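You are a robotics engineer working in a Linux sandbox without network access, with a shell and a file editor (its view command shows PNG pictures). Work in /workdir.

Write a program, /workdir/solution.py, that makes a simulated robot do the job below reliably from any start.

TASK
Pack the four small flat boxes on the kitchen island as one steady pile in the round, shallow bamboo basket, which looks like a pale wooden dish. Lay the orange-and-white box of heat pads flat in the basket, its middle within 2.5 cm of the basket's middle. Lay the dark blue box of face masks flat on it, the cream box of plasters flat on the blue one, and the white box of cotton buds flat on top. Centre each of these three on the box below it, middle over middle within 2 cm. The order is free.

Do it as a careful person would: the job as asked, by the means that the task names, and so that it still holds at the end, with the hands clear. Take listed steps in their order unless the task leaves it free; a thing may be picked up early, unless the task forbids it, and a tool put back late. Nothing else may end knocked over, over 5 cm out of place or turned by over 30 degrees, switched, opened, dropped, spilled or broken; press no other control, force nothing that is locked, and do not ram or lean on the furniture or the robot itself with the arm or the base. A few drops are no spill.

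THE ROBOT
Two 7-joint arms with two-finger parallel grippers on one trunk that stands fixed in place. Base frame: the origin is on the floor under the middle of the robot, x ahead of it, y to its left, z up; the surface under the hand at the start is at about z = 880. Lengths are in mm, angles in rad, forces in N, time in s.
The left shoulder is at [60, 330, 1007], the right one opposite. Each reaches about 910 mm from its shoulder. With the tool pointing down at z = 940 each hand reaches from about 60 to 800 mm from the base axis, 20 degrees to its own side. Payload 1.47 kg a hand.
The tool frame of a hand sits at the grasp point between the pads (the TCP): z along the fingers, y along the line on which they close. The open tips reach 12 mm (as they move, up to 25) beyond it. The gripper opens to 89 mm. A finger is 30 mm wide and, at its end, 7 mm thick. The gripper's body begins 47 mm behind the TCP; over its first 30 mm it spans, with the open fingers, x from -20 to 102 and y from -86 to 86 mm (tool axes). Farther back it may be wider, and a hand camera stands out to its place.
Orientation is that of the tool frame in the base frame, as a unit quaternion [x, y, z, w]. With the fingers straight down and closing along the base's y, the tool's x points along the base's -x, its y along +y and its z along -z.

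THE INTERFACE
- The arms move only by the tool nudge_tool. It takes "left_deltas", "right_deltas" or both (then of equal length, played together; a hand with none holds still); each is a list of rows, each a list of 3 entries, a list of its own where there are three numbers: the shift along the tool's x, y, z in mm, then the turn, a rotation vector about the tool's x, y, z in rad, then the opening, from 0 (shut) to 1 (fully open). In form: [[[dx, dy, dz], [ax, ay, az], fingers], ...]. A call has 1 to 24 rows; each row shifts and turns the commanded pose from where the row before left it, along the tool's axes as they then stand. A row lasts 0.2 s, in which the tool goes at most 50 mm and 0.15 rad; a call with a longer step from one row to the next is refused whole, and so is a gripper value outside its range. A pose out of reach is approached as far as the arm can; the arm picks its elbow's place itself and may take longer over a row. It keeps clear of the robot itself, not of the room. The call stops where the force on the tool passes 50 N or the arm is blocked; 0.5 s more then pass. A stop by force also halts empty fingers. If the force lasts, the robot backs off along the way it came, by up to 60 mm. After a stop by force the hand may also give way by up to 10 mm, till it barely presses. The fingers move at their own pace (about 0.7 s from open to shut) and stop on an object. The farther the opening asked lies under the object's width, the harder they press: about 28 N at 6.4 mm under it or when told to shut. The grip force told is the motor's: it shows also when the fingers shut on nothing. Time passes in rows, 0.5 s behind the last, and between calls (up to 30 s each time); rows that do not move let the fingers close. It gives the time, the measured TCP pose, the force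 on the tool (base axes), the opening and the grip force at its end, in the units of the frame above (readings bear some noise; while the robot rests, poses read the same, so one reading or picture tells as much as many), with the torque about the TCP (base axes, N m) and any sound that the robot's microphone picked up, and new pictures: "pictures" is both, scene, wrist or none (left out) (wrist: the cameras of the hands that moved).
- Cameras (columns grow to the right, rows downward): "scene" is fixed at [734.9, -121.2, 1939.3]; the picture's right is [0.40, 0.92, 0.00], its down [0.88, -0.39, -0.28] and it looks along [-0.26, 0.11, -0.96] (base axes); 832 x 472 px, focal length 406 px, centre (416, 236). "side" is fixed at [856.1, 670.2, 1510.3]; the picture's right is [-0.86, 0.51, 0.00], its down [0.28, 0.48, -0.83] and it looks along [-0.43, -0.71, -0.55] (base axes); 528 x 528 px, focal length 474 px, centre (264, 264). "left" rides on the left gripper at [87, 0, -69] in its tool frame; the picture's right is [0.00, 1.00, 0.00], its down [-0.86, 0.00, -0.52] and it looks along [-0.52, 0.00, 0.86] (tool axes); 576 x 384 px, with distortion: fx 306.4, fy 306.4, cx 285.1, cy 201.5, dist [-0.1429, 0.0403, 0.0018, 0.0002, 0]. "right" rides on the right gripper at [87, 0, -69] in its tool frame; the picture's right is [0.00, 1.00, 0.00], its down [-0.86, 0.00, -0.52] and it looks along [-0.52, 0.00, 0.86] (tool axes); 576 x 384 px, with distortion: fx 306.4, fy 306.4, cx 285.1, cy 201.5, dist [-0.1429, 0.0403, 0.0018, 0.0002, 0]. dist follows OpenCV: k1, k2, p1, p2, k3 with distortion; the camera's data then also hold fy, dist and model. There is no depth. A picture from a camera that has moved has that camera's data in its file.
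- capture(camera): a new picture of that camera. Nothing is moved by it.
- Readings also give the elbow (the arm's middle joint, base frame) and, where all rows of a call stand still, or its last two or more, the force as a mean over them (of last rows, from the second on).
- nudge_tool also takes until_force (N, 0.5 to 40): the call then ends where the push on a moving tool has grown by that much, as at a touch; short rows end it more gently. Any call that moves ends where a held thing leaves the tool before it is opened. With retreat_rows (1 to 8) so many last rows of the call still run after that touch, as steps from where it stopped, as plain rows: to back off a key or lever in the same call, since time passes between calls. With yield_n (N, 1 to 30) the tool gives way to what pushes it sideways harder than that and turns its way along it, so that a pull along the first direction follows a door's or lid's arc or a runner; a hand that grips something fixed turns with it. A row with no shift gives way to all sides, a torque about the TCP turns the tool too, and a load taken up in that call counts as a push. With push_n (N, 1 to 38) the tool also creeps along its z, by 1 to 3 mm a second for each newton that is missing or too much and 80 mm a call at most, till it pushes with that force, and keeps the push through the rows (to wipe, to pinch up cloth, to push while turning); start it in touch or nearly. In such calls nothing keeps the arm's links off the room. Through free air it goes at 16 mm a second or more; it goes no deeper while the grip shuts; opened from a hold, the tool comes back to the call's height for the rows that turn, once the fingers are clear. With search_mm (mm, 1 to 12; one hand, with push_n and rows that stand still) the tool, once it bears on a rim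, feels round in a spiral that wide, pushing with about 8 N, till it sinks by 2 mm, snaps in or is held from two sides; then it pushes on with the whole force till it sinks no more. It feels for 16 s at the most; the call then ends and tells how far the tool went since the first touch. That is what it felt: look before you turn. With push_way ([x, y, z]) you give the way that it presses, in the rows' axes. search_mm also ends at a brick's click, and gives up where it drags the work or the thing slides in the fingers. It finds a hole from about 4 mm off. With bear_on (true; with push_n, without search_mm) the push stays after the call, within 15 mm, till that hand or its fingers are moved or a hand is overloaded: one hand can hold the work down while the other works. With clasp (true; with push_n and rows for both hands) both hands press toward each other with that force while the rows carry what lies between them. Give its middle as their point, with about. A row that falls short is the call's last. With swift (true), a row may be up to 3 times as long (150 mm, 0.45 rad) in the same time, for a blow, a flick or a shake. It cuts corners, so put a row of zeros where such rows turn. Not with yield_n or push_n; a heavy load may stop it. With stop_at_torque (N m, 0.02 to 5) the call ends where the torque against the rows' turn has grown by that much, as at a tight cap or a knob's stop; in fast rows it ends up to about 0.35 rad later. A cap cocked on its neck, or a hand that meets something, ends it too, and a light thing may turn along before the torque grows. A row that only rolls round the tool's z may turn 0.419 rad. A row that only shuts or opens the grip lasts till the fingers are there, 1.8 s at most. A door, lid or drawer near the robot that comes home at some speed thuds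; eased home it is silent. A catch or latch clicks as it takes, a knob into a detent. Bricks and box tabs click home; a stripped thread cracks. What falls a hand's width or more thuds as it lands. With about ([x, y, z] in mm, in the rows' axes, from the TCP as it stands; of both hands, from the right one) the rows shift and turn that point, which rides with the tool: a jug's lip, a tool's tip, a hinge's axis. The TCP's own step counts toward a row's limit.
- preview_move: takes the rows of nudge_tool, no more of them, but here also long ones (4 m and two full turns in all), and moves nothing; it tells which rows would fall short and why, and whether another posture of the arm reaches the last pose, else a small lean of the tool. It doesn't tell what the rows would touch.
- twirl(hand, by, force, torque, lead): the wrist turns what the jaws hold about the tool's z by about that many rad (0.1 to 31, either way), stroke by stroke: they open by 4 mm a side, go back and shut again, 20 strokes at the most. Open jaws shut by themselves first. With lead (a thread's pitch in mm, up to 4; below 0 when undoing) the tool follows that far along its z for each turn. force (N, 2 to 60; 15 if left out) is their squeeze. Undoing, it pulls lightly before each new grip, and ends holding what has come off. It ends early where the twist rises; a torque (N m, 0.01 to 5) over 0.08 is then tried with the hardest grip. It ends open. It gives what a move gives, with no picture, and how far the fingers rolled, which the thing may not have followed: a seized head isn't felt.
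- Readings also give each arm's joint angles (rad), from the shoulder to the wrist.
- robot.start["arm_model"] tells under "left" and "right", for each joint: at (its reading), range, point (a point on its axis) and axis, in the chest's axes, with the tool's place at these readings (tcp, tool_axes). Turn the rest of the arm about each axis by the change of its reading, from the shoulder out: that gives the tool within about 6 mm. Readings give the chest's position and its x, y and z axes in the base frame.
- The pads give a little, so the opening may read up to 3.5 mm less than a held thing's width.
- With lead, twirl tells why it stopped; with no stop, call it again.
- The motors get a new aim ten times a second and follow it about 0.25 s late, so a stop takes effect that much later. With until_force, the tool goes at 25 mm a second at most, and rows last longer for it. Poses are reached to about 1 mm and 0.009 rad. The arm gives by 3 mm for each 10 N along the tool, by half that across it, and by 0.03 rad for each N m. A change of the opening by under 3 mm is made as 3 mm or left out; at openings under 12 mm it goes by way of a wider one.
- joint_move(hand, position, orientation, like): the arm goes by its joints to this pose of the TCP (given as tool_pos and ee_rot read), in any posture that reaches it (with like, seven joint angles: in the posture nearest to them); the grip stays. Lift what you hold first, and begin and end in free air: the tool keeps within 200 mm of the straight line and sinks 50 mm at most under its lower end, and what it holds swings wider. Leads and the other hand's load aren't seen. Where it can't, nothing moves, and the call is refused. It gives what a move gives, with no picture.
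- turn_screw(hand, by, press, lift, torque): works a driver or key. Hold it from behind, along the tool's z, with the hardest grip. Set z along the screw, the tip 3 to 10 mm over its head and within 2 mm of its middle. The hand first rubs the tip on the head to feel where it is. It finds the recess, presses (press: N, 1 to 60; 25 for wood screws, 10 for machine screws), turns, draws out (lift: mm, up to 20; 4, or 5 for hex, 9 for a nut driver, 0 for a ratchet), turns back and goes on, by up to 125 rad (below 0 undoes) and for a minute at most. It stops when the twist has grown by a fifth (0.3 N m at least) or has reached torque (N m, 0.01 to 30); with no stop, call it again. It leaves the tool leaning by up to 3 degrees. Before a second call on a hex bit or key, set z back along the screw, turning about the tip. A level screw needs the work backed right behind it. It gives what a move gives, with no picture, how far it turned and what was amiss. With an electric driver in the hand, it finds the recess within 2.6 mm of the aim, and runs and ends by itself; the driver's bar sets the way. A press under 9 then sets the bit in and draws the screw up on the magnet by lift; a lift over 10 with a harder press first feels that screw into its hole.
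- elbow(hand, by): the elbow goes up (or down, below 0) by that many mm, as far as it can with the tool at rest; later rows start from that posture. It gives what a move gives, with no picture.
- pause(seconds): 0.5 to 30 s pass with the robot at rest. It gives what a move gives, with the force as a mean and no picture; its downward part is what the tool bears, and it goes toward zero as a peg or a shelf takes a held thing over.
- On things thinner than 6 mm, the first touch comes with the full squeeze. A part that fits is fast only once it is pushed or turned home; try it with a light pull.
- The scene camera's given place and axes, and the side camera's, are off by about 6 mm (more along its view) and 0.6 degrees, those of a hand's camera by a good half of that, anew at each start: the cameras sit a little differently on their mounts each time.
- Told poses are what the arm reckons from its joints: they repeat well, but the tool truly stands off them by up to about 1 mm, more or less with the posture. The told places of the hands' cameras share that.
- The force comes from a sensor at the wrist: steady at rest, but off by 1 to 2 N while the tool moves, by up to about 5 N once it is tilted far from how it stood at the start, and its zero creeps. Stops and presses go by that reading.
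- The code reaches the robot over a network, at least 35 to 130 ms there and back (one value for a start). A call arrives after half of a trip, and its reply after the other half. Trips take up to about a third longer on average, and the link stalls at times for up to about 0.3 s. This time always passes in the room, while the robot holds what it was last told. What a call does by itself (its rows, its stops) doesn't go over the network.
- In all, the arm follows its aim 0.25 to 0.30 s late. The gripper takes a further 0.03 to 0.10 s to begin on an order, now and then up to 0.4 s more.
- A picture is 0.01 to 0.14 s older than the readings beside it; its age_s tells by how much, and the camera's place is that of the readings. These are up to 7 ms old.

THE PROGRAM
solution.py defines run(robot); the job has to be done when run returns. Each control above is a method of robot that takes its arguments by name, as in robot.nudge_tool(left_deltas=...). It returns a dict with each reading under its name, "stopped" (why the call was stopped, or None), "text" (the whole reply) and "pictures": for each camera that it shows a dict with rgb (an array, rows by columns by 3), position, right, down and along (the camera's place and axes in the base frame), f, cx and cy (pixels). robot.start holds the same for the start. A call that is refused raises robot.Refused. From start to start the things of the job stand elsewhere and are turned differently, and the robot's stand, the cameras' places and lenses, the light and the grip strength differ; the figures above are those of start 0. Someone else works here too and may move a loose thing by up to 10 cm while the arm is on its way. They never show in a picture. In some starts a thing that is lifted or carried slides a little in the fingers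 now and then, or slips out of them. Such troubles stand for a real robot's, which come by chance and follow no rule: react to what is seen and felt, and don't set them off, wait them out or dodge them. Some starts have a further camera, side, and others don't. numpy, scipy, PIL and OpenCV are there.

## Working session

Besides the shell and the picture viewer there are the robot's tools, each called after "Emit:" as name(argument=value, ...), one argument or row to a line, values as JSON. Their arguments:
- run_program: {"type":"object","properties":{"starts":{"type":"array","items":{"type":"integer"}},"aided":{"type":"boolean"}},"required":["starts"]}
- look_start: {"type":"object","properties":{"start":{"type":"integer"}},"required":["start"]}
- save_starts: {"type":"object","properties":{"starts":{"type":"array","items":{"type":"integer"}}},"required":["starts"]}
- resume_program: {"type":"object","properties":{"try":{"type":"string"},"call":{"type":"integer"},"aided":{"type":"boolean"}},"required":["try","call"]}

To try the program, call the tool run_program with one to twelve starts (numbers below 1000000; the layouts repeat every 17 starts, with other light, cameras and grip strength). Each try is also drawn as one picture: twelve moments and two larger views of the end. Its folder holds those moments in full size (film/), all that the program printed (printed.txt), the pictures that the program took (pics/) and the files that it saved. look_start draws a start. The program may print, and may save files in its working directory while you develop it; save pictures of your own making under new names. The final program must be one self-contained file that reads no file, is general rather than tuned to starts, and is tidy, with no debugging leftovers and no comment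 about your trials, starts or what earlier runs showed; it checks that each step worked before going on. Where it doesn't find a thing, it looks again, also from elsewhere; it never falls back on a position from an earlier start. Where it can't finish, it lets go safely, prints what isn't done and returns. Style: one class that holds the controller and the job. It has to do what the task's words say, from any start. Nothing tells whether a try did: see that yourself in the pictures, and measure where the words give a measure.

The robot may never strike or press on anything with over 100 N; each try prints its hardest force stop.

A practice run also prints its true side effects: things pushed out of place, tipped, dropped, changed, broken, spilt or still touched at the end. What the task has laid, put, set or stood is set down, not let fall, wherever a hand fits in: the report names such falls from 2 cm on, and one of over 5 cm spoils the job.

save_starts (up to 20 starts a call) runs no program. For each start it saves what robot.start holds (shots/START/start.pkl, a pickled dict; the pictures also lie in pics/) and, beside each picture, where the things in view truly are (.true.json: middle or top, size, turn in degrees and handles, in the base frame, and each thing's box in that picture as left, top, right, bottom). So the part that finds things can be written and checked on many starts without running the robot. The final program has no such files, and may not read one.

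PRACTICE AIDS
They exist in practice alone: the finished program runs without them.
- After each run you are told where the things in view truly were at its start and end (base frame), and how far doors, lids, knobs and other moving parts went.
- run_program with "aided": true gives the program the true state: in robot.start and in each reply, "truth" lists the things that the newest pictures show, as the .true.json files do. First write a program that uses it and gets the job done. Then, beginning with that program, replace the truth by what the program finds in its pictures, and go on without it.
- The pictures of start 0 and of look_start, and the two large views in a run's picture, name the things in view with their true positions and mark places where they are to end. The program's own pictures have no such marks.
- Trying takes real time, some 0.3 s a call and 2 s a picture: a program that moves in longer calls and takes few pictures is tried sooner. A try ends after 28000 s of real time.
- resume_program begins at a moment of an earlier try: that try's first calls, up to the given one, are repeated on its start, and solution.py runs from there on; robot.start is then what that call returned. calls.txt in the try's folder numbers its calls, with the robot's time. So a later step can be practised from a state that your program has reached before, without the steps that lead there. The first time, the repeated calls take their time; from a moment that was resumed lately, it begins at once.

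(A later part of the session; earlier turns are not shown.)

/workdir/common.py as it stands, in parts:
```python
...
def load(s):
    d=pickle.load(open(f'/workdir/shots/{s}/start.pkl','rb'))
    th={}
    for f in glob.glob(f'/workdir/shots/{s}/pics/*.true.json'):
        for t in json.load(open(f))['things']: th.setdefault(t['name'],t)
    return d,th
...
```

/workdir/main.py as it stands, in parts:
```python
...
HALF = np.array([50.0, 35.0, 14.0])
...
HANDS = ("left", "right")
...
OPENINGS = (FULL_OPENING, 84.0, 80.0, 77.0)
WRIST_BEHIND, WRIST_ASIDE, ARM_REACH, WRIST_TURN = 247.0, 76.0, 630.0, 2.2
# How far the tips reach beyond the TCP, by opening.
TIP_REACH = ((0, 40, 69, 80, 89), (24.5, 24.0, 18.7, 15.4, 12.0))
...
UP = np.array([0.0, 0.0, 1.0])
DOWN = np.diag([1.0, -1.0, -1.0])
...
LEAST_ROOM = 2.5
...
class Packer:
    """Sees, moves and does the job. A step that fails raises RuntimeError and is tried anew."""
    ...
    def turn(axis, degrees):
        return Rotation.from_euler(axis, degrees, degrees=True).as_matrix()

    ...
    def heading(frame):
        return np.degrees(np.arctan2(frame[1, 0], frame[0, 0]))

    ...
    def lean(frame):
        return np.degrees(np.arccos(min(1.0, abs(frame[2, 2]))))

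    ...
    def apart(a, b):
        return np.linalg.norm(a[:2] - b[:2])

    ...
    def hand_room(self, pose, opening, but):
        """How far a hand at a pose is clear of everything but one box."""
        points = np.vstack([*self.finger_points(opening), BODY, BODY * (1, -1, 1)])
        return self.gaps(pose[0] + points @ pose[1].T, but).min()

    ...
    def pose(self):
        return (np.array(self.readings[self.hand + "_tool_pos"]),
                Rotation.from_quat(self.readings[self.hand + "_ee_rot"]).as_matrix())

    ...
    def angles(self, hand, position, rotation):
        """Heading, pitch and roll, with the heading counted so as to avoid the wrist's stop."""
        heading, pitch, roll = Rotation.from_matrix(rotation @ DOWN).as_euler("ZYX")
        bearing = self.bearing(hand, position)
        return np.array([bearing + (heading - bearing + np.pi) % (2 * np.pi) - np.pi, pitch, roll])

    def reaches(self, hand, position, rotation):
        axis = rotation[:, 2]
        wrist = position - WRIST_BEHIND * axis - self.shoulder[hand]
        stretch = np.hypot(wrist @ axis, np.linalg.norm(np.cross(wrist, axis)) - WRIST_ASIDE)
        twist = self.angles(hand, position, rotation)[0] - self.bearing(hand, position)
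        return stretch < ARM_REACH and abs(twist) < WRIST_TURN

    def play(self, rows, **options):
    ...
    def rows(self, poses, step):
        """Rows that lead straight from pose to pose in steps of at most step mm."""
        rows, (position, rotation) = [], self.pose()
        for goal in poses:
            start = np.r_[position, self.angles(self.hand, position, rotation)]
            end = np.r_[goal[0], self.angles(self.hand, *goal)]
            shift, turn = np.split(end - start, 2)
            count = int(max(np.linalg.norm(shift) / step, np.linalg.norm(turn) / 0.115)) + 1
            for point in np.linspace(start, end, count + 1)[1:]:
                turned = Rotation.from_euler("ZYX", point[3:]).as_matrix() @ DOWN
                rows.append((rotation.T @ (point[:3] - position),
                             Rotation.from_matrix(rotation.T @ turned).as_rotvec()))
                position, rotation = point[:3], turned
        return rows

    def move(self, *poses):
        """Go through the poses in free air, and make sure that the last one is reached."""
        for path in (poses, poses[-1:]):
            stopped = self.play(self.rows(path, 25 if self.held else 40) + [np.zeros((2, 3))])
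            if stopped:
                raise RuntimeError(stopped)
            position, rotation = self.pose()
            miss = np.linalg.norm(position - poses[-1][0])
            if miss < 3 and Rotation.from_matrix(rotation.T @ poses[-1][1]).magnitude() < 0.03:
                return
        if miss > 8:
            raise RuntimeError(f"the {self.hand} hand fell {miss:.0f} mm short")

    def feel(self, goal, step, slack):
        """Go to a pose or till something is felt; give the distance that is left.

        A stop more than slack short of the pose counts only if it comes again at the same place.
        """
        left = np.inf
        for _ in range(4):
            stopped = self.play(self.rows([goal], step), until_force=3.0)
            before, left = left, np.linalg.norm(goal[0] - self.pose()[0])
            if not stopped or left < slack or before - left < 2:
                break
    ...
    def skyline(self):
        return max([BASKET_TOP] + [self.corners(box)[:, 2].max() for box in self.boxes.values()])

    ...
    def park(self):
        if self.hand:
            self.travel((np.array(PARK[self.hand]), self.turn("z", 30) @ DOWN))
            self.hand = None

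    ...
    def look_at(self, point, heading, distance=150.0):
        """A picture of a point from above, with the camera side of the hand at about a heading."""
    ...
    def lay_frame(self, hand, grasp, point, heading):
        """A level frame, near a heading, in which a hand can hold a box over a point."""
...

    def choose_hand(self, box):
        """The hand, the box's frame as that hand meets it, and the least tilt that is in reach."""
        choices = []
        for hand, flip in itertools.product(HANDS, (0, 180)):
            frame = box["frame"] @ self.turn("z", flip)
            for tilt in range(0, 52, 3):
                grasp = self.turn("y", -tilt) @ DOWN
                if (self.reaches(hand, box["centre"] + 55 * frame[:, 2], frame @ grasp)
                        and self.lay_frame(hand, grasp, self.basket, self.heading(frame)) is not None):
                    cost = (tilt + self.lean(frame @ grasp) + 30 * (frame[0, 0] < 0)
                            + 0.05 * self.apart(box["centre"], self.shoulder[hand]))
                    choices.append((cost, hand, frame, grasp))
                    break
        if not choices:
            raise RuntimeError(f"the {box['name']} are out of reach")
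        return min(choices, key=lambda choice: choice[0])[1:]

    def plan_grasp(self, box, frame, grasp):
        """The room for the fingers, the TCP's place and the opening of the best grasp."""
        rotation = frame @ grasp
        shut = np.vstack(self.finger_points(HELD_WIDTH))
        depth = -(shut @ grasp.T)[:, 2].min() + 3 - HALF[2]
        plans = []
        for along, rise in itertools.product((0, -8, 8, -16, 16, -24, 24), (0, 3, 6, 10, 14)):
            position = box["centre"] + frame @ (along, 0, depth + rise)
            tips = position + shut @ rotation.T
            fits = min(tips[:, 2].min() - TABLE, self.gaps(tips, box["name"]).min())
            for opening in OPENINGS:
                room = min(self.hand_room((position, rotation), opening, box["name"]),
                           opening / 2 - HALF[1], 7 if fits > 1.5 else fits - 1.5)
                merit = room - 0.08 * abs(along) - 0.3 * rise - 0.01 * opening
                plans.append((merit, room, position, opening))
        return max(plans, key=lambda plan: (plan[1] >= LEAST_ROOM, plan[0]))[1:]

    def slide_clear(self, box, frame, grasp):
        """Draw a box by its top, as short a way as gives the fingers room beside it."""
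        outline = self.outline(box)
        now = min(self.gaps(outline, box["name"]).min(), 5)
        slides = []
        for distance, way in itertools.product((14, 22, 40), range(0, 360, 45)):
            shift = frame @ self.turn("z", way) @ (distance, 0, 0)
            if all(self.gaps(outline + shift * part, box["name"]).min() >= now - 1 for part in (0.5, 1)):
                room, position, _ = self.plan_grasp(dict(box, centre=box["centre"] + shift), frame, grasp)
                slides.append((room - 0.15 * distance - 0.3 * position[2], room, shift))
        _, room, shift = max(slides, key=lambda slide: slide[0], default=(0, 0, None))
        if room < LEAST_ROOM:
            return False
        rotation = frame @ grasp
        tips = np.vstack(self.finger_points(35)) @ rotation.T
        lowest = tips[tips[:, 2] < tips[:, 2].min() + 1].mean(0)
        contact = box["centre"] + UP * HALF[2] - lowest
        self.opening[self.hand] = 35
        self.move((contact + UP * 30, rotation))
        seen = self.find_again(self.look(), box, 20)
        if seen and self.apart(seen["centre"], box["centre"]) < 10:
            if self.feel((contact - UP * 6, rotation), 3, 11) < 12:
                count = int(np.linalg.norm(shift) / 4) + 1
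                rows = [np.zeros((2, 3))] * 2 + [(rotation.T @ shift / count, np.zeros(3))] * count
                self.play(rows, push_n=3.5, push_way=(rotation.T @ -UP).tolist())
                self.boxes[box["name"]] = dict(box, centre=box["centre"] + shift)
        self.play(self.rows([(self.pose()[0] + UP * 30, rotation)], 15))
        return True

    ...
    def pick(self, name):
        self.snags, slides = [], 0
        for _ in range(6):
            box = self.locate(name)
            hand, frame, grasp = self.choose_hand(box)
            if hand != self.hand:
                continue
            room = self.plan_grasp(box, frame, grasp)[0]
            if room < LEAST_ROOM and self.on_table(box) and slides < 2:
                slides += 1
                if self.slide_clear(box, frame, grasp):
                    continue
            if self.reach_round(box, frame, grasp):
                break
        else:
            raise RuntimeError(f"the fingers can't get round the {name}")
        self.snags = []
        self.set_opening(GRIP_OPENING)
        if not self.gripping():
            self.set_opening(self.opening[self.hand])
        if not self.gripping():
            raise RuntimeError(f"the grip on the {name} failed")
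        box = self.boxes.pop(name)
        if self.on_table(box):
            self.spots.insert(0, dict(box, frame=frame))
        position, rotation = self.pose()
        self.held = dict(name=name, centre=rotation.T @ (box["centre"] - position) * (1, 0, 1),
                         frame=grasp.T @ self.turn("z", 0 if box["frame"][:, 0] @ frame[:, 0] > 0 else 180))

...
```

```bash
cd /workdir && ls runs | tail -20 && sed -n 40,70p runs/011_start28/trace.txt | cut -c1-260; cat debug_tail.py; cat build.py; python3 - <<'E'
import pickle
s=pickle.load(open('shots/0/start.pkl','rb'))
import pprint
pprint.pprint(s['arm_model'])
E
```

```text
010_start14
010_start16
010_start17
010_start18
010_start19
010_start20
010_start21
010_start22
010_start23
010_start24
010_start25
010_start26
011_start16
011_start21
011_start27
011_start28
011_start29
011_start30
012_start28
013_start28
28 49.6 choose_hand (<face masks [413.4, 154.7, 894.0] h45 l0.0 s0.98>) -> (left, R(h45 l0), R(h0 l0)) 
30 52.2 find_box (view, face masks, [413.4, 154.7, 908.0], (130, 130)) -> <face masks [412.5, 155.0, 894.0] h45 l0.0 s0.97> 
30 52.2 choose_hand (<face masks [412.5, 155.0, 894.0] h45 l0.0 s0.97>) -> (left, R(h45 l0), R(h0 l0)) 
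   plan (7.0, [412.5, 155.0, 901.7], 84.0)
32 54.2 find_box (view, face masks, [412.5, 155.0, 908.0], (25, 25)) -> <face masks [412.0, 154.5, 894.0] h45 l0.0 s0.98> 
33 57.3 feel (([412.0, 154.5, 901.7], R(h45 l0)), 6, 3) -> 0.7 [0.3, 0.3, 0.3] None
34 57.3 still_there (view, <face masks [412.0, 154.5, 894.0] h45 l0.0 s0.98>) -> True 
34 57.3 reach_round (<face masks [412.5, 155.0, 894.0] h45 l0.0 s0.97>, R(h45 l0), R(h0 l0)) -> True 
35 59.2 pick (face masks) -> None 
37 62.8 look_past_box () -> view <face masks [-1.4, -0.2, 16.2] h-0 l0.7 s0.00>
37 62.8 still_there (view, <heat pads [570.2, 39.0, 899.0] h45 l0.0 s0.96>) -> True 
37 62.8 see_support (R(h45 l0)) -> True 
39 64.9 look_past_box () -> view <face masks [-1.6, -0.1, 16.3] h0 l0.7 s0.00>
39 64.9 find_basket (view, [569.0, 38.5, 924.0], (5, 5)) -> [569.0, 40.0, 924.0] 
41 68.4 feel (([571.3, 40.0, 933.3], R(h45 l1)), 3, 14.0) -> 9.5 [0.3, 0.3, 0.9] stopped in row 9 (
43 70.7 set_down ([570.2, 39.0, 913.0], R(h45 l0)) -> True 
43 70.7 lay_on_pile () -> None 
45 72.3 find_basket (view, [569.0, 38.5, 924.0], (120, 120)) -> [569.0, 38.5, 924.0] 
45 72.3 find_box (view, face masks, [570.6, 38.8, 940.5], (100, 100)) -> <face masks [571.7, 39.7, 927.0] h44 l0.0 s0.97> 
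45 72.3 inspect () -> None 
45 72.3 sweep (plasters) -> None 
45 72.3 choose_hand (<plasters [686.4, -66.6, 894.0] h45 l0.0 s0.84>) -> (right, R(h45 l0), R(h0 l3)) 
48 79.9 find_box (view, plasters, [686.4, -66.6, 908.0], (130, 130)) -> <plasters [694.7, -66.8, 894.0] h45 l0.0 s0.92> 
48 79.9 choose_hand (<plasters [694.7, -66.8, 894.0] h45 l0.0 s0.92>) -> (right, R(h45 l0), R(h0 l3)) 
50 82.9 find_box (view, plasters, [694.7, -66.8, 908.0], (20, 20)) -> <plasters [693.8, -67.7, 894.0] h45 l0.0 s0.87> 
51 86.4 feel (([699.5, -62.1, 926.4], R(h45 l3)), 3, 11) -> 6.7 [-0.6, -0.2, 1.5] stopped in row 12 
53 90.6 slide_clear (<plasters [694.7, -66.8, 894.0] h45 l0.0 s0.92>, R(h45 l0), R(h0 l3)) -> True 
53 90.6 choose_hand (<plasters [710.1, -82.5, 894.0] h45 l0.0 s0.92>) -> (right, R(h45 l0), R(h0 l6)) 
55 93.6 pick (plasters) RAISED RuntimeError('the right hand fell 35 mm short')
58 96.1 recover () RAISED RuntimeError('the right hand fell 567 mm short')
61 98.5 recover () RAISED RuntimeError('the right hand fell 562 mm short')


def run(robot):
    import pickle, time, traceback
    log = []
    class Spy:
        Refused = robot.Refused
        start = robot.start
        def __getattr__(s, k):
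            def call(**kw):
                r = getattr(robot, k)(**kw)
                if 'pictures' in r and r['pictures']: log.append((k, {a: b for a, b in r.items() if a != 'text'}, dict(P.readings, pictures=None, text=None), P.held and dict(P.held), len(P.pile)))
                n[0] += 1
                return r
            return call
    n = [0]; out = open('trace.txt', 'w')
    def fmt(x):
        if isinstance(x, dict) and 'centre' in x: return f"<{x['name']} {np.round(x['centre'],1).tolist()} h{Packer.heading(x['frame']):.0f} l{Packer.lean(x['frame']):.1f} s{x.get('score',0):.2f}>"
        if isinstance(x, dict): return 'view'
        if isinstance(x, np.ndarray): return str(np.round(x, 1).tolist()) if x.ndim == 1 else f"R(h{Packer.heading(x):.0f} l{Packer.lean(x):.0f})"
        if isinstance(x, (tuple, list)): return '(' + ', '.join(fmt(y) for y in x) + ')'
        if isinstance(x, float): return f'{x:.1f}'
        return str(x)
    def trace(name, extra=None):
        f = getattr(Packer, name)
        def g(self, *a, **k):
            try: r = f(self, *a, **k)
            except Exception as e:
                print(n[0], self.readings['time_s'], name, fmt(a), 'RAISED', repr(e), file=out, flush=True); raise
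            print(n[0], self.readings['time_s'], name, fmt(a), '->', fmt(r), extra(self) if extra else '', file=out, flush=True)
            return r
        setattr(Packer, name, g)
    for m in ('find_basket', 'find_box', 'find_fallen_box', 'choose_hand', 'slide_clear', 'reach_round', 'pick', 'set_down', 'lay_on_pile', 'put_aside', 'inspect', 'recover', 'sweep', 'still_there', 'see_support'): trace(m)
    trace('feel', lambda s: f"{s.readings[s.hand+'_force']} {str(s.readings['stopped'])[:18]}")
    trace('look_past_box', lambda s: fmt(s.held))
    f0 = Packer.reach_round
    def rr(self, *a):
        print('   plan', fmt(self.plan_grasp(*a)), file=out); return f0(self, *a)
    Packer.reach_round = rr
    P = Packer(Spy())
    try: P.run()
    finally: pickle.dump((robot.start, log), open('shots.pkl', 'wb'))
import sys,textwrap
s=open('main.py').read().replace('@@PRINTS@@','\n'.join(textwrap.wrap(open('tpl.b64').read(),96)))
open('packer.py','w').write(s)
if 'debug' in sys.argv: s+=open('debug_tail.py').read()
open('solution.py','w').write(s)
{'left': {'at': [1.11823,
                 -0.56618,
                 -0.43494,
                 2.05198,
                 -0.22846,
                 1.61251,
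                 -2.40541],
          'axis': [[0.0, 0.0, -1.0],
                   [0.8993, 0.4373, 0.0],
                   [0.2346, -0.4823, -0.844],
                   [0.66, 0.7164, -0.226],
                   [-0.7412, 0.67, -0.0406],
                   [0.6706, 0.7418, 0.0002],
                   [0.0006, -0.0009, 1.0]],
          'point': [[60.0, 330.0, 0.0],
                    [60.0, 330.0, 0.0],
                    [-8.7, 471.3, 247.3],
                    [28.7, 444.9, 272.8],
                    [292.1, 230.4, 362.1],
                    [292.1, 230.4, 362.1],
                    [348.4, 179.6, 265.1]],
          'range': [[-3.05433, 3.05433],
                    [-2.02458, 2.05949],
                    [-3.05433, 3.05433],
                    [-0.05236, 3.15905],
                    [-3.05433, 3.05433],
                    [-1.65806, 3.10669],
                    [-3.05433, 3.05433]],
          'slides': [False, False, False, False, False, False, False],
          'tcp': [348.3, 179.7, 115.3],
          'tool_axes': [[-1.0, -0.0012, 0.0006],
                        [-0.0012, 1.0, 0.0009],
                        [-0.0006, 0.0009, -1.0]]},
 'right': {'at': [0.90129,
                  -0.2597,
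                  -0.23335,
                  1.70588,
                  -0.06039,
                  1.68704,
                  -2.47348],
           'axis': [[0.0, 0.0, 1.0],
                    [-0.7842, 0.6205, 0.0],
                    [-0.1593, -0.2014, 0.9665],
                    [-0.6243, 0.779, 0.0594],
                    [0.7793, 0.6156, 0.1174],
                    [-0.6198, 0.7848, -0.0006],
                    [0.0014, 0.0003, -1.0]],
           'point': [[60.0, -330.0, 0.0],
                     [60.0, -330.0, 0.0],
                     [13.3, -389.0, 283.2],
                     [53.5, -357.8, 296.3],
                     [316.1, -156.2, 413.3],
                     [316.1, -156.2, 413.3],
                     [375.9, -109.1, 316.4]],
           'range': [[-3.05433, 3.05433],
                     [-2.02458, 2.05949],
                     [-3.05433, 3.05433],
                     [-0.05236, 3.15905],
                     [-3.05433, 3.05433],
                     [-1.65806, 3.10669],
                     [-3.05433, 3.05433]],
           'slides': [False, False, False, False, False, False, False],
           'tcp': [376.1, -109.1, 166.6],
           'tool_axes': [[-1.0, -0.0004, -0.0014],
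                         [-0.0004, 1.0, 0.0003],
                         [0.0014, 0.0003, -1.0]]}}
```

```bash
cd /workdir && cat solution.py | head -60; for r in 012 013; do echo == $r; cat runs/${r}_start28/printed.txt | cut -c1-400 | head -30; done; head -5 runs/011_start28/calls.txt | cut -c1-300
```

```text
"""Pile the four flat boxes in the bamboo basket.

The overhead camera gives rough places; the hand cameras give exact ones by fitting the print on
each box and the ring of the basket's rim. Each box is looked at until the fingers are round it,
measured again in the hand, set down by touch and then checked. Lengths are in mm.

A pose is a pair (position, rotation matrix). A box is a dict with its name, centre and frame;
the frame's columns run along the box, across it and out of its top.
"""
import base64
import itertools

import cv2
import numpy as np
from scipy.spatial.transform import Rotation

ORDER = ("heat pads", "face masks", "plasters", "cotton buds")
HALF = np.array([50.0, 35.0, 14.0])
HEIGHT = 28.0
TABLE = 880.0
BASKET_FLOOR, BASKET_TOP = TABLE + 5, TABLE + 49
RIM_Z, RIM_RADIUS, FLOOR_RADIUS = TABLE + 44, 114.5, 60.0
WORK_MIDDLE, WORK_HALF = np.array([560.0, 0.0, TABLE + HEIGHT]), (440, 520)

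# The four printed tops side by side, as a grey PNG at 2 mm a pixel.
PRINTS = """
iVBORw0KGgoAAAANSUhEUgAAAIwAAAAyBAMAAAB8Li4IAAAAMFBMVEUAAAAREREiIiIzMzNERERVVVVmZmZ3d3eIiIiZmZmq
qqq7u7vMzMzd3d3u7u7///97EBgKAAAFwElEQVR42s1XXWwUVRT+7uyWBqH0zpYNIn+7WxAfaN1SEuIPZqGUoIhp0T6Ymlg0
NPCAiokGjEJAE9GoCfFBiZIYGmMEbAm8KFu6lZ8H03Z3W/yj7ewuECRCd2aKSoHOzPHhzuzu1K7BRBNPvsxuzpw593zn3J9z
Gddhiyx+5ieRE9IBwIe/Sv4zAIA3/1eT3ZZkW2pgXKfCN4w7g2q2U/axXhAJGIeZFB4oN16TPYpW6MY1EjGaGO4on6gh24uM
oiIBgDGMbkAtUAeBICQezCluqqmeVDqeSOVzAACmnkzmcmMqavSaJuu+Jx2bpbU+ynDinRlHM/eovF/u99+z3VF0rOgn2dIv
+MNONEDcSulpKT/UaJD0covlsgHPtxEekiuDLKeZn5YC5YxxDgCMAJBODAAjuXhuEF9aPDW44xT/vUiTate08nqU7A20tnLc
kXgn1T5/hO0dWte1Z9kL+uSfWYlaxTMyyrWZZoURGghP7sbq/H24oX5dz5lifA6vHjw7HGkLd239RVk74CtCyv/lIrWhHLqn
toib4xVzaqpWSi+zh2vmlh4AJIwPfbfzo2+24O2OHVdf+/UDAMDVNR5WcZbtufpuETflGMUoOMCge7YAEsYHB3E4eRTtrx+6
NvhJpz1Dl2w+vu+QeutQGACsdBakW2oqlTLTlAGwtWfs5B9EVD7l5A11DQejGzvDc155rPvU8utzdicwbWO+4M5apJvt8qO3
X60K9D1y+YELwRshADonRqNck4lpMiCBYvS+RweMGp+O+gMFkedX9HWO69rsS3JNmid9uwCAg4FxyGCQAUhge3zHtAxQ+pmm
o3tu3ksIHJACAOhumOcenJ0hVGbuv/SGPYiukabZe4UXgPoedEAiZBKRUQDrf1vRtsR7Yv+Pwc2Ld1hrAW9gWpLV6S3DnrKS
WZpHMN0qP9R0/nSJWdkAwAvvIjq4nenYIO3NjrWOA5DrqtuemKK0Bj78dP2+lQC8YRFAAKvzqwgA44sOzBO7Ak0UHc1nOoOn
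T9012Kh048jnk5gQEVHzO1+YVzrWn3+WiGiyWUxXLpTcZ4w93n7rJjY9w4usB7aguq8qG7gcLrbCm70KLb+dmbqTmhdv/LpN
n3xF9FUsSFYnK1UfL0Lq3tLSxbzUvz/S4ml5+s1ipFzyn+43/1j+TTek55E7iINACAjmD7YJJloBhJu0inQWaRUJexl5QxGv
FPGyiFcKCE0qi7iCuIK4fXxYWlLA1DKiUr2a5YCIdKCkEf5G+Bvgj9jFjKatqGZF01ZUE6Ux4jQSt59EBCIiM52HCHoZUOfA
bWKk7RoPEykOSAKA/jIB6i8XDYJXiZTEI954ZGZMTC4ky9A/Hd0GTlkiM6YvacoCNilFI4Wol6hXTD94Iw7CcHhTL1GvRlHK
kTISNnKkEgU6XfQiTOApm5QRIyNBRozGE7aj3gIQiEiLG2pCwCLSgZAfqxZiw0I01oIDRJbWZagxQ42Nq7EsERGpBsVHBCxN
uFEKk0U64AnDE4YnAE/AJjXsoM+OxSqsik1K1G0kTiM2KdYUkJoCUhP31HNByn7fRddiDqncNLHdpBKmkjaVhKGkBanKZait
RV0d6laJaKxUzFASAhYREWWHSRFQyCaVJVKJVKKUTYoFIHEwbjd5wkRxnoKUlsf/dqM4kYm699wpb5Xudpv2ZHrdCrPd6HD3
NzRwbMYPLxXaVP783Jib2jF9xvcthZqR2X3j7mjYizMWZlxf/VQ1b8B9Euwqq026NLMuXqyeQOqrbZo7tVNLJ+b6yDa4NeNX
ypnbjXXw3FDYZbO69EyzuwNrO9cTcWmGps8/nqMsRNGyuQNG+A/lbwa2SVp1nypmytKcAyZa0ICAdMBMQnY1J/ImHTIAyrG0
MgW3FZG4WseNZvuZ151rmbnYwQ+LWwvlOnQzWXiNcQouA5p90WKyPWVZOQMof/cBB3MlpuAVgD8Bmn9GrY+GPKoAAAAASUVO
RK5CYII=
"""
PRINT_CHANNEL = dict(zip(ORDER, (2, 0, 2, 2)))
SEARCH_STEP, SEARCH_RADIUS = 2.5, 25
GOOD_MATCH = 0.6
# The band of detail, in print pixels, that each stage of a fit goes by.
FAR_BANDS, CLOSE_BANDS = ((1.6, 3.0), (0.7, 3.0)), ((1.6, 3.0), (0.9, 1.8), (0.5, 1.0))

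HANDS = ("left", "right")
PARK = {"left": (300.0, 450.0, 1150.0), "right": (300.0, -480.0, 1150.0)}
FULL_OPENING, GRIP_OPENING, HELD_WIDTH = 88.7, 62.0, 69.0
OPENINGS = (FULL_OPENING, 84.0, 80.0, 77.0)
== 012
[714.8 -78.  961. ] [0.386, 0.969, -0.079, 0.611, 0.087, 1.517, -0.44] {'left': array([  60. ,  330. , 1007.3]), 'right': array([  60. , -330. , 1007.3])}
nudge_tool 4 None [687.6, -105.3, 1056.2] [0.473, 0.562, -0.26, 1.087, 0.244, 1.325, -0.555]
     ["right joints allow a turn about the tool's z of: [3.84, -2.618]"]
nudge_tool 15 None [301.8, -480.7, 1149.8] [0.239, -0.714, -0.457, 2.033, -0.297, 1.761, -0.7]
     ["right joints allow a turn about the tool's z of: [5.585, -3.491]"]
== 013
[ 702.1  -91.8 1021.1] [0.321, 1.236, -0.162, -0.061, 0.223, 1.848, -0.426] {'left': array([  60. ,  330. , 1007.3]), 'right': array([  60. , -330. , 1007.3])}
nudge_tool 2 None [701.3, -92.5, 1024.9] [0.321, 1.222, -0.162, -0.047, 0.223, 1.85, -0.428]
     ['right hand out of reach, approached as far as the arm can: row 1 (row 1: joint 4 at its end (1 is at the shoulder); short by 35.0 mm and 0.07 rad)', "right joints allow a turn about the tool's z of: [3.491, -2.618]"]
nudge_tool 2 None [701.3, -92.5, 1028.2] [0.319, 1.223, -0.157, -0.058, 0.225, 1.852, -0.435]
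     ['right hand out of reach, approached as far as the arm can: row 1 (row 1: joint 4 at its end (1 is at the shoulder); short by 32.0 mm and 0.07 rad)', "right joints allow a turn about the tool's z of: [3.491, -2.618]"]
the right hand fell 32 mm short
nudge_tool 16 None [699.9, -95.1, 1029.2] [0.314, 1.23, -0.157, -0.077, 0.227, 1.862, -0.436]
     ['right hand out of reach, approached as far as the arm can: row 1 (row 1: joint 4 at its end (1 is at the shoulder); short by 35.0 mm and 0.017 rad)', "right joints allow a turn about the tool's z of: [3.491, -2.618]"]
nudge_tool 16 None [698.6, -96.7, 1030.2] [0.316, 1.222, -0.161, -0.066, 0.223, 1.868, -0.429]
     ['right hand out of reach, approached as far as the arm can: row 1 (row 1: joint 4 at its end (1 is at the shoulder); short by 35.0 mm and 0.017 rad)', "right joints allow a turn about the tool's z of: [3.491, -2.618]"]
the right hand fell 566 mm short
1 5.4 s nudge_tool
2 7.8 s nudge_tool
3 8.7 s nudge_tool
4 14.1 s nudge_tool
5 14.1 s capture
```

```bash
cd /workdir && cat > t_j4.py <<'E'
import pickle,glob,numpy as np
for r in sorted(glob.glob('runs/009_*')+glob.glob('runs/010_*')+glob.glob('runs/011_*'), key=lambda r:int(r.split('start')[1])%17):
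    try: start,log=pickle.load(open(r+'/shots.pkl','rb'))
    except Exception as e: print(r,e); continue
    j=np.array([[l[2]['left_joint angles'],l[2]['right_joint angles']] for l in log])
    print(r, int(r.split('start')[1])%17, 'min j4', j[:,:,3].min(0), 'j6', j[:,:,5].min(0), j[:,:,5].max(0), 'j7', j[:,:,6].min(0), j[:,:,6].max(0),'j2',j[:,:,1].min(0), j[:,:,1].max(0))
E
python3 t_j4.py
```

```text
runs/010_start17 0 min j4 [0.965 0.864] j6 [0.895 0.906] [1.754 1.765] j7 [ 0.22  -0.951] [1.581 0.094] j2 [-0.702 -0.73 ] [0.614 0.84 ]
runs/009_start1 1 min j4 [1.311 0.888] j6 [0.897 0.937] [1.731 1.836] j7 [ 0.262 -0.969] [1.812 0.061] j2 [-0.775 -0.841] [0.45  0.843]
runs/010_start18 1 min j4 [1.283 0.895] j6 [0.908 0.915] [1.721 1.881] j7 [ 0.19  -0.991] [1.892 0.094] j2 [-0.92  -0.901] [0.552 0.864]
runs/009_start2 2 min j4 [1.292 0.873] j6 [0.885 0.901] [1.754 1.871] j7 [ 0.208 -0.944] [ 1.571 -0.234] j2 [-0.726 -0.876] [0.403 0.873]
runs/010_start19 2 min j4 [1.306 0.899] j6 [0.885 0.667] [1.754 1.789] j7 [ 0.197 -1.093] [ 1.581 -0.19 ] j2 [-0.717 -0.757] [0.414 0.86 ]
runs/009_start3 3 min j4 [1.278 1.213] j6 [0.895 1.122] [1.714 1.902] j7 [ 0.105 -1.007] [1.813 0.122] j2 [-0.906 -0.915] [0.536 0.695]
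runs/010_start20 3 min j4 [1.278 1.21 ] j6 [0.901 1.103] [1.717 1.861] j7 [ 0.152 -0.998] [1.782 0.099] j2 [-0.843 -0.866] [0.581 0.679]
runs/009_start4 4 min j4 [1.117 0.89 ] j6 [0.895 0.703] [2.07  1.778] j7 [ 0.278 -1.011] [ 1.881 -0.099] j2 [-0.689 -0.747] [1.105 0.888]
runs/010_start21 4 min j4 [1.112 0.897] j6 [0.93  0.646] [1.965 1.747] j7 [-0.204 -1.079] [1.901 0.648] j2 [-0.84  -0.689] [1.004 0.862]
runs/011_start21 4 min j4 [1.073 0.895] j6 [0.956 0.688] [2.122 1.777] j7 [ 0.185 -1.002] [ 1.92  -0.094] j2 [-0.668 -0.731] [1.159 0.894]
runs/009_start5 5 min j4 [1.395 0.857] j6 [0.888 0.744] [1.758 1.819] j7 [ 0.211 -0.749] [ 1.595 -0.175] j2 [-0.756 -0.81 ] [0.363 0.89 ]
runs/010_start22 5 min j4 [1.346 0.843] j6 [0.89  0.733] [1.749 1.815] j7 [ 0.201 -0.74 ] [ 1.595 -0.19 ] j2 [-0.787 -0.81 ] [0.354 0.888]
runs/009_start6 6 min j4 [0.819 0.93 ] j6 [0.902 0.946] [1.946 1.939] j7 [ 0.12  -0.927] [1.854 0.098] j2 [-0.754 -0.955] [0.726 0.852]
runs/010_start23 6 min j4 [0.963 0.932] j6 [0.908 0.951] [1.719 1.777] j7 [ 0.168 -0.812] [1.782 0.024] j2 [-0.789 -0.754] [0.656 0.813]
runs/009_start7 7 min j4 [0.866 0.993] j6 [0.979 1.066] [2.091 1.822] j7 [ 0.147 -0.92 ] [ 1.902 -0.065] j2 [-0.81  -0.792] [1.126 0.799]
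runs/010_start24 7 min j4 [0.85  0.988] j6 [0.894 1.08 ] [1.756 1.824] j7 [-0.04 -0.93] [ 1.82 -0.04] j2 [-0.67  -0.798] [0.707 0.796]
runs/009_start8 8 min j4 [1.316 0.923] j6 [0.887 0.827] [1.768 1.812] j7 [ 0.223 -0.983] [ 1.58  -0.216] j2 [-0.714 -0.784] [0.389 0.852]
runs/010_start25 8 min j4 [1.299 0.916] j6 [0.894 0.813] [1.738 1.805] j7 [ 0.124 -0.977] [ 1.628 -0.194] j2 [-0.689 -0.763] [0.452 0.852]
runs/009_start9 9 min j4 [0.881 0.873] j6 [0.897 0.876] [1.735 1.778] j7 [ 0.175 -0.979] [1.775 0.014] j2 [-0.679 -0.749] [0.651 0.883]
runs/010_start26 9 min j4 [0.881 0.871] j6 [0.89  0.883] [1.74 1.78] j7 [ 0.183 -0.977] [1.735 0.016] j2 [-0.7   -0.737] [0.654 0.869]
runs/009_start10 10 min j4 [0.99  0.955] j6 [0.885 1.204] [1.756 1.775] j7 [ 0.25  -0.826] [1.559 0.07 ] j2 [-0.726 -0.744] [0.574 0.782]
runs/011_start27 10 min j4 [1.028 0.969] j6 [0.885 1.206] [1.751 1.799] j7 [ 0.129 -0.822] [ 1.583 -0.248] j2 [-0.696 -0.785] [0.588 0.782]
runs/011_start28 11 min j4 [1.262 0.78 ] j6 [0.887 1.276] [1.766 1.749] j7 [ 0.227 -0.75 ] [ 1.525 -0.417] j2 [-0.846 -0.691] [0.412 0.873]
runs/009_start12 12 min j4 [1.225 0.826] j6 [0.935 0.391] [1.719 1.761] j7 [ 0.115 -1.021] [1.84  0.066] j2 [-0.744 -0.712] [0.552 0.972]
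runs/011_start29 12 min j4 [1.19  0.824] j6 [0.927 0.389] [1.721 1.827] j7 [ 0.133 -1.063] [1.834 0.075] j2 [-0.768 -0.799] [0.559 0.988]
runs/009_start13 13 min j4 [1.059 0.862] j6 [0.958 1.03 ] [1.716 1.845] j7 [-0.005 -0.99 ] [1.33  0.035] j2 [-0.785 -0.827] [-0.288  0.862]
runs/011_start30 13 min j4 [1.07  0.857] j6 [0.956 1.049] [1.716 1.88 ] j7 [-0.012 -0.941] [1.269 0.047] j2 [-0.81  -0.883] [-0.323  0.876]
runs/010_start14 14 min j4 [1.285 0.867] j6 [0.993 0.599] [1.717 1.794] j7 [ 0.049 -0.946] [1.272 0.091] j2 [-0.986 -0.768] [-0.51   0.909]
runs/010_start16 16 min j4 [1.796 1.965] j6 [1.091 1.133] [1.723 1.726] j7 [ 0.201 -0.819] [1.3   0.115] j2 [-0.929 -0.66 ] [-0.473 -0.187]
runs/011_start16 16 min j4 [1.494 1.286] j6 [0.969 1.138] [1.726 1.756] j7 [ 0.173 -0.822] [1.82  0.119] j2 [-0.915 -0.712] [0.312 0.599]
```

```bash
cd /workdir && tail -32 solution.py
```

```text
            self.let_go_safely()
        except failures as failure:
            print(f"The hand isn't clear: {failure}.")
        print("Not done:", ", ".join(ORDER[len(self.pile):]) or "the last check of the pile")


def run(robot):
    Packer(robot).run()


def run(robot):
    import pickle
    st = dict(robot.start)
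    st['arm_model'] = {h: {'point': [[60, 330 * s, 0]]} for h, s in (('left', 1), ('right', -1))} if 'arm_model' not in st else st['arm_model']
    class Spy:
        Refused = robot.Refused
        start = st
        def __getattr__(s, k):
            def call(**kw):
                r = getattr(robot, k)(**kw)
                if k != 'capture':
                    print(k, len(kw.get('right_deltas', [])), r.get('stopped'), r.get('right_tool_pos'), r.get('right_joint angles'))
                    print('    ', [l for l in r['text'].splitlines() if not l.startswith(('left_', 'right_', 'chest', 'time'))])
                return r
            return call
    P = Packer(Spy()); P.hand = 'right'; P.basket = np.array([569, 38.5, 924.])
    P.boxes = {'face masks': dict(name='face masks', centre=np.array([571.7, 39.7, 927.]), frame=P.turn('z', 45))}
    print(P.pose()[0], st['right_joint angles'], P.shoulder)
    try: P.look_at(np.array([710.1, -82.5, 908]), 45)
    except RuntimeError as e: print(e)
    try: P.park()
    except RuntimeError as e: print(e)
```

```bash
cd /workdir && cp main.py main_v2.py && python3 - <<'E'
s=open('main.py').read()
def rep(a,b):
    global s
    assert s.count(a)==1,(s.count(a),a)
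    s=s.replace(a,b)
rep('''WRIST_BEHIND, WRIST_ASIDE, ARM_REACH, WRIST_TURN = 247.0, 76.0, 630.0, 2.2
''','''WRIST_BEHIND, WRIST_ASIDE, WRIST_TURN = 247.0, 76.0, 2.2
# From shoulder to wrist: as far as poses are planned, and as far as the arm is ever stretched.
ARM_REACH, ARM_LIMIT = 628.0, 639.0
STRAIGHT_ELBOW = 0.45
''')
rep('''    def reaches(self, hand, position, rotation):
        axis = rotation[:, 2]
        wrist = position - WRIST_BEHIND * axis - self.shoulder[hand]
        stretch = np.hypot(wrist @ axis, np.linalg.norm(np.cross(wrist, axis)) - WRIST_ASIDE)
        twist = self.angles(hand, position, rotation)[0] - self.bearing(hand, position)
        return stretch < ARM_REACH and abs(twist) < WRIST_TURN
''','''    def stretch(self, hand, position, rotation):
        axis = rotation[:, 2]
        wrist = position - WRIST_BEHIND * axis - self.shoulder[hand]
        return np.hypot(wrist @ axis, np.linalg.norm(np.cross(wrist, axis)) - WRIST_ASIDE)

    def reaches(self, hand, position, rotation):
        twist = self.angles(hand, position, rotation)[0] - self.bearing(hand, position)
        return self.stretch(hand, position, rotation) < ARM_REACH and abs(twist) < WRIST_TURN

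    def drawn_in(self, position, distance):
        bearing = self.bearing(self.hand, position)
        return position - max(distance, 0.0) * np.array([np.cos(bearing), np.sin(bearing), 0.0])
''')
rep('''        """Rows that lead straight from pose to pose in steps of at most step mm."""''',
'''        """Rows that lead straight from pose to pose, step mm at a time, with the elbow kept bent."""''')
rep('''                rows.append((rotation.T @ (point[:3] - position),
                             Rotation.from_matrix(rotation.T @ turned).as_rotvec()))
                position, rotation = point[:3], turned
''','''                place = self.drawn_in(point[:3], self.stretch(self.hand, point[:3], turned) - ARM_LIMIT)
                rows.append((rotation.T @ (place - position),
                             Rotation.from_matrix(rotation.T @ turned).as_rotvec()))
                position, rotation = place, turned
''')
rep('''        if miss > 8:
            raise RuntimeError(f"the {self.hand} hand fell {miss:.0f} mm short")
''','''        if miss > 8:
            self.unlock_elbow()
            raise RuntimeError(f"the {self.hand} hand fell {miss:.0f} mm short")

    def unlock_elbow(self):
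        """Bring an elbow that has passed through the straight posture back to its usual side."""
        joints = self.hand + "_joint angles"
        if self.readings[joints][3] < STRAIGHT_ELBOW:
            place = self.drawn_in(np.r_[self.pose()[0][:2], self.skyline() + 120], 100)
            self.readings = self.robot.joint_move(hand=self.hand, position=place.tolist(),
                                                  orientation=self.readings[self.hand + "_ee_rot"],
                                                  like=self.robot.start[joints])
''')
rep('''box["centre"] + 55 * frame[:, 2], frame @ grasp)''','''box["centre"] + 60 * frame[:, 2], frame @ grasp)''')
rep('''            for opening in OPENINGS:
                room = min(self.hand_room((position, rotation), opening, box["name"]),
                           opening / 2 - HALF[1], 7 if fits > 1.5 else fits - 1.5)
''','''            spare = ARM_LIMIT - self.stretch(self.hand, position + 55 * frame[:, 2], rotation)
            for opening in OPENINGS:
                room = min(self.hand_room((position, rotation), opening, box["name"]),
                           opening / 2 - HALF[1], 7 if fits > 1.5 else fits - 1.5, spare + LEAST_ROOM)
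''')
rep('''                room, position, _ = self.plan_grasp(dict(box, centre=box["centre"] + shift), frame, grasp)
                slides.append((room - 0.15 * distance - 0.3 * position[2], room, shift))
        _, room, shift = max(slides, key=lambda slide: slide[0], default=(0, 0, None))
        if room < LEAST_ROOM:
            return False
        rotation = frame @ grasp
''','''                slid = dict(box, centre=box["centre"] + shift)
                tilted = self.least_tilt(self.hand, frame, [box["centre"] + UP * 70, slid["centre"] + UP * 70])
                if tilted is not None:
                    room, position, _ = self.plan_grasp(slid, frame, tilted)
                    slides.append((room - 0.15 * distance - 0.3 * position[2], room, shift, frame @ tilted))
        _, room, shift, rotation = max(slides, key=lambda slide: slide[0], default=(0, 0, None, None))
        if room < LEAST_ROOM:
            return False
''')
rep('''    def slide_clear(self, box, frame, grasp):''','''    def slide_clear(self, box, frame):''')
rep('''if self.slide_clear(box, frame, grasp):''','''if self.slide_clear(box, frame):''')
rep('''    def choose_hand(self, box):
        """The hand, the box's frame as that hand meets it, and the least tilt that is in reach."""
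        choices = []
        for hand, flip in itertools.product(HANDS, (0, 180)):
            frame = box["frame"] @ self.turn("z", flip)
            for tilt in range(0, 52, 3):
                grasp = self.turn("y", -tilt) @ DOWN
                if (self.reaches(hand, box["centre"] + 60 * frame[:, 2], frame @ grasp)
                        and self.lay_frame(hand, grasp, self.basket, self.heading(frame)) is not None):
                    cost = (tilt + self.lean(frame @ grasp) + 30 * (frame[0, 0] < 0)
                            + 0.05 * self.apart(box["centre"], self.shoulder[hand]))
                    choices.append((cost, hand, frame, grasp))
                    break
''','''    def least_tilt(self, hand, frame, points):
        """The steepest grasp in a box's frame with which a hand reaches these points and the basket."""
        for tilt in range(0, 55, 3):
            grasp = self.turn("y", -tilt) @ DOWN
            if (all(self.reaches(hand, point, frame @ grasp) for point in points)
                    and self.lay_frame(hand, grasp, self.basket, self.heading(frame)) is not None):
                return grasp
        return None

    def choose_hand(self, box):
        """The best hand for a box, the box's frame as that hand meets it, and the grasp in that frame."""
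        choices = []
        for hand, flip in itertools.product(HANDS, (0, 180)):
            frame = box["frame"] @ self.turn("z", flip)
            grasp = self.least_tilt(hand, frame, [box["centre"] + 60 * frame[:, 2]])
            if grasp is not None:
                cost = (self.lean(grasp) + self.lean(frame @ grasp) + 30 * (frame[0, 0] < 0)
                        + 0.05 * self.apart(box["centre"], self.shoulder[hand]))
                choices.append((cost, hand, frame, grasp))
''')
open('main.py','w').write(s)
E
python3 build.py && cat >> solution.py <<'E'


def run(robot):
    st = dict(robot.start)
    st['arm_model'] = {h: {'point': [[60, 330 * s, 0]]} for h, s in (('left', 1), ('right', -1))} if 'arm_model' not in st else st['arm_model']
    st0 = dict(st); st0['right_joint angles'] = [0.901, -0.26, -0.234, 1.705, -0.061, 1.688, -2.473]
    class Spy:
        Refused = robot.Refused
        start = st0
        def __getattr__(s, k):
            def call(**kw):
                r = getattr(robot, k)(**kw)
                if k != 'capture':
                    print(k, len(kw.get('right_deltas', [])), r.get('stopped'), r.get('right_tool_pos'), r.get('right_joint angles'))
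                return r
            return call
    P = Packer(Spy()); P.readings = st; P.hand = 'right'; P.basket = np.array([569, 38.5, 924.])
    P.boxes = {'face masks': dict(name='face masks', centre=np.array([571.7, 39.7, 927.]), frame=P.turn('z', 45))}
    print(P.pose()[0], st['right_joint angles'], P.shoulder)
    try: P.look_at(np.array([710.1, -82.5, 908]), 45)
    except (RuntimeError, robot.Refused) as e: print(e)
    try: P.park()
    except (RuntimeError, robot.Refused) as e: print(e)
E
```

```text
(no output)
```

Emit:
resume_program(
  try="011_start28",
  call=54,
  aided=true,
)

```text
start 28: the program ran to its end; ended at 100 s after 4 calls; force stops 0; side effects: none; picture: runs/014_start28/film.png
truly, at the start (base frame, mm): heat pads box middle [265.0, 151.0, 894.0], turned 135.0 degrees; fruit basket top [569.0, 40.0, 885.0], turned -44.0 degrees; face masks box middle [412.0, 155.0, 894.0], turned 135.0 degrees; plasters box middle [694.0, -67.0, 894.0], turned 135.0 degrees; cotton buds box middle [815.0, -249.0, 894.0], turned 135.0 degrees; bamboo basket middle [569.0, 40.0, 904.0], turned -44.0 degrees; mandarin peel middle [565.0, 325.0, 884.0], turned 135.0 degrees; carrot top middle [619.0, 272.0, 894.0], turned 175.0 degrees; cabbage core middle [671.0, 220.0, 896.0], turned -145.0 degrees
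truly, at the end (base frame, mm): heat pads box middle [570.0, 39.0, 899.0], turned 135.0 degrees; face masks box middle [572.0, 40.0, 927.0], turned 135.0 degrees; plasters box middle [708.0, -82.0, 894.0], turned 135.0 degrees; cotton buds box middle [815.0, -249.0, 894.0], turned 135.0 degrees; mandarin peel middle [565.0, 325.0, 884.0], turned 135.0 degrees; carrot top middle [619.0, 272.0, 894.0], turned 175.0 degrees
truly, parts that move: seasoning top drawer slides from 0 (shut) to 276 (open) mm: 0 at the start, 0 to 0 on the way, 0 at the end; utensil top drawer slides from 0 (shut) to 276 (open) mm: 0 at the start, 0 to 0 on the way, 0 at the end
[ 702.1  -91.8 1021.1] [0.321, 1.236, -0.162, -0.061, 0.223, 1.848, -0.426] {'left': array([  60. ,  330. , 1007.3]), 'right': array([  60. , -330. , 1007.3])}
nudge_tool 2 None [701.3, -92.5, 1024.9] [0.321, 1.222, -0.162, -0.047, 0.223, 1.85, -0.428]
nudge_tool 2 None [701.3, -92.5, 1028.2] [0.319, 1.223, -0.157, -0.058, 0.225, 1.852, -0.435]
joint_move 0 None [607.7, -126.8, 1060.7] [1.073, 0.403, -0.955, 1.452, 0.417, 1.347, -0.681]
the right hand fell 32 mm short
nudge_tool 13 None [299.3, -480.2, 1149.6] [0.768, -0.965, -0.621, 2.007, -0.539, 1.937, -0.358]
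```

```bash
cd /workdir && python3 build.py debug && python3 -c "import ast;ast.parse(open('solution.py').read())"
```

```text
(no output)
```

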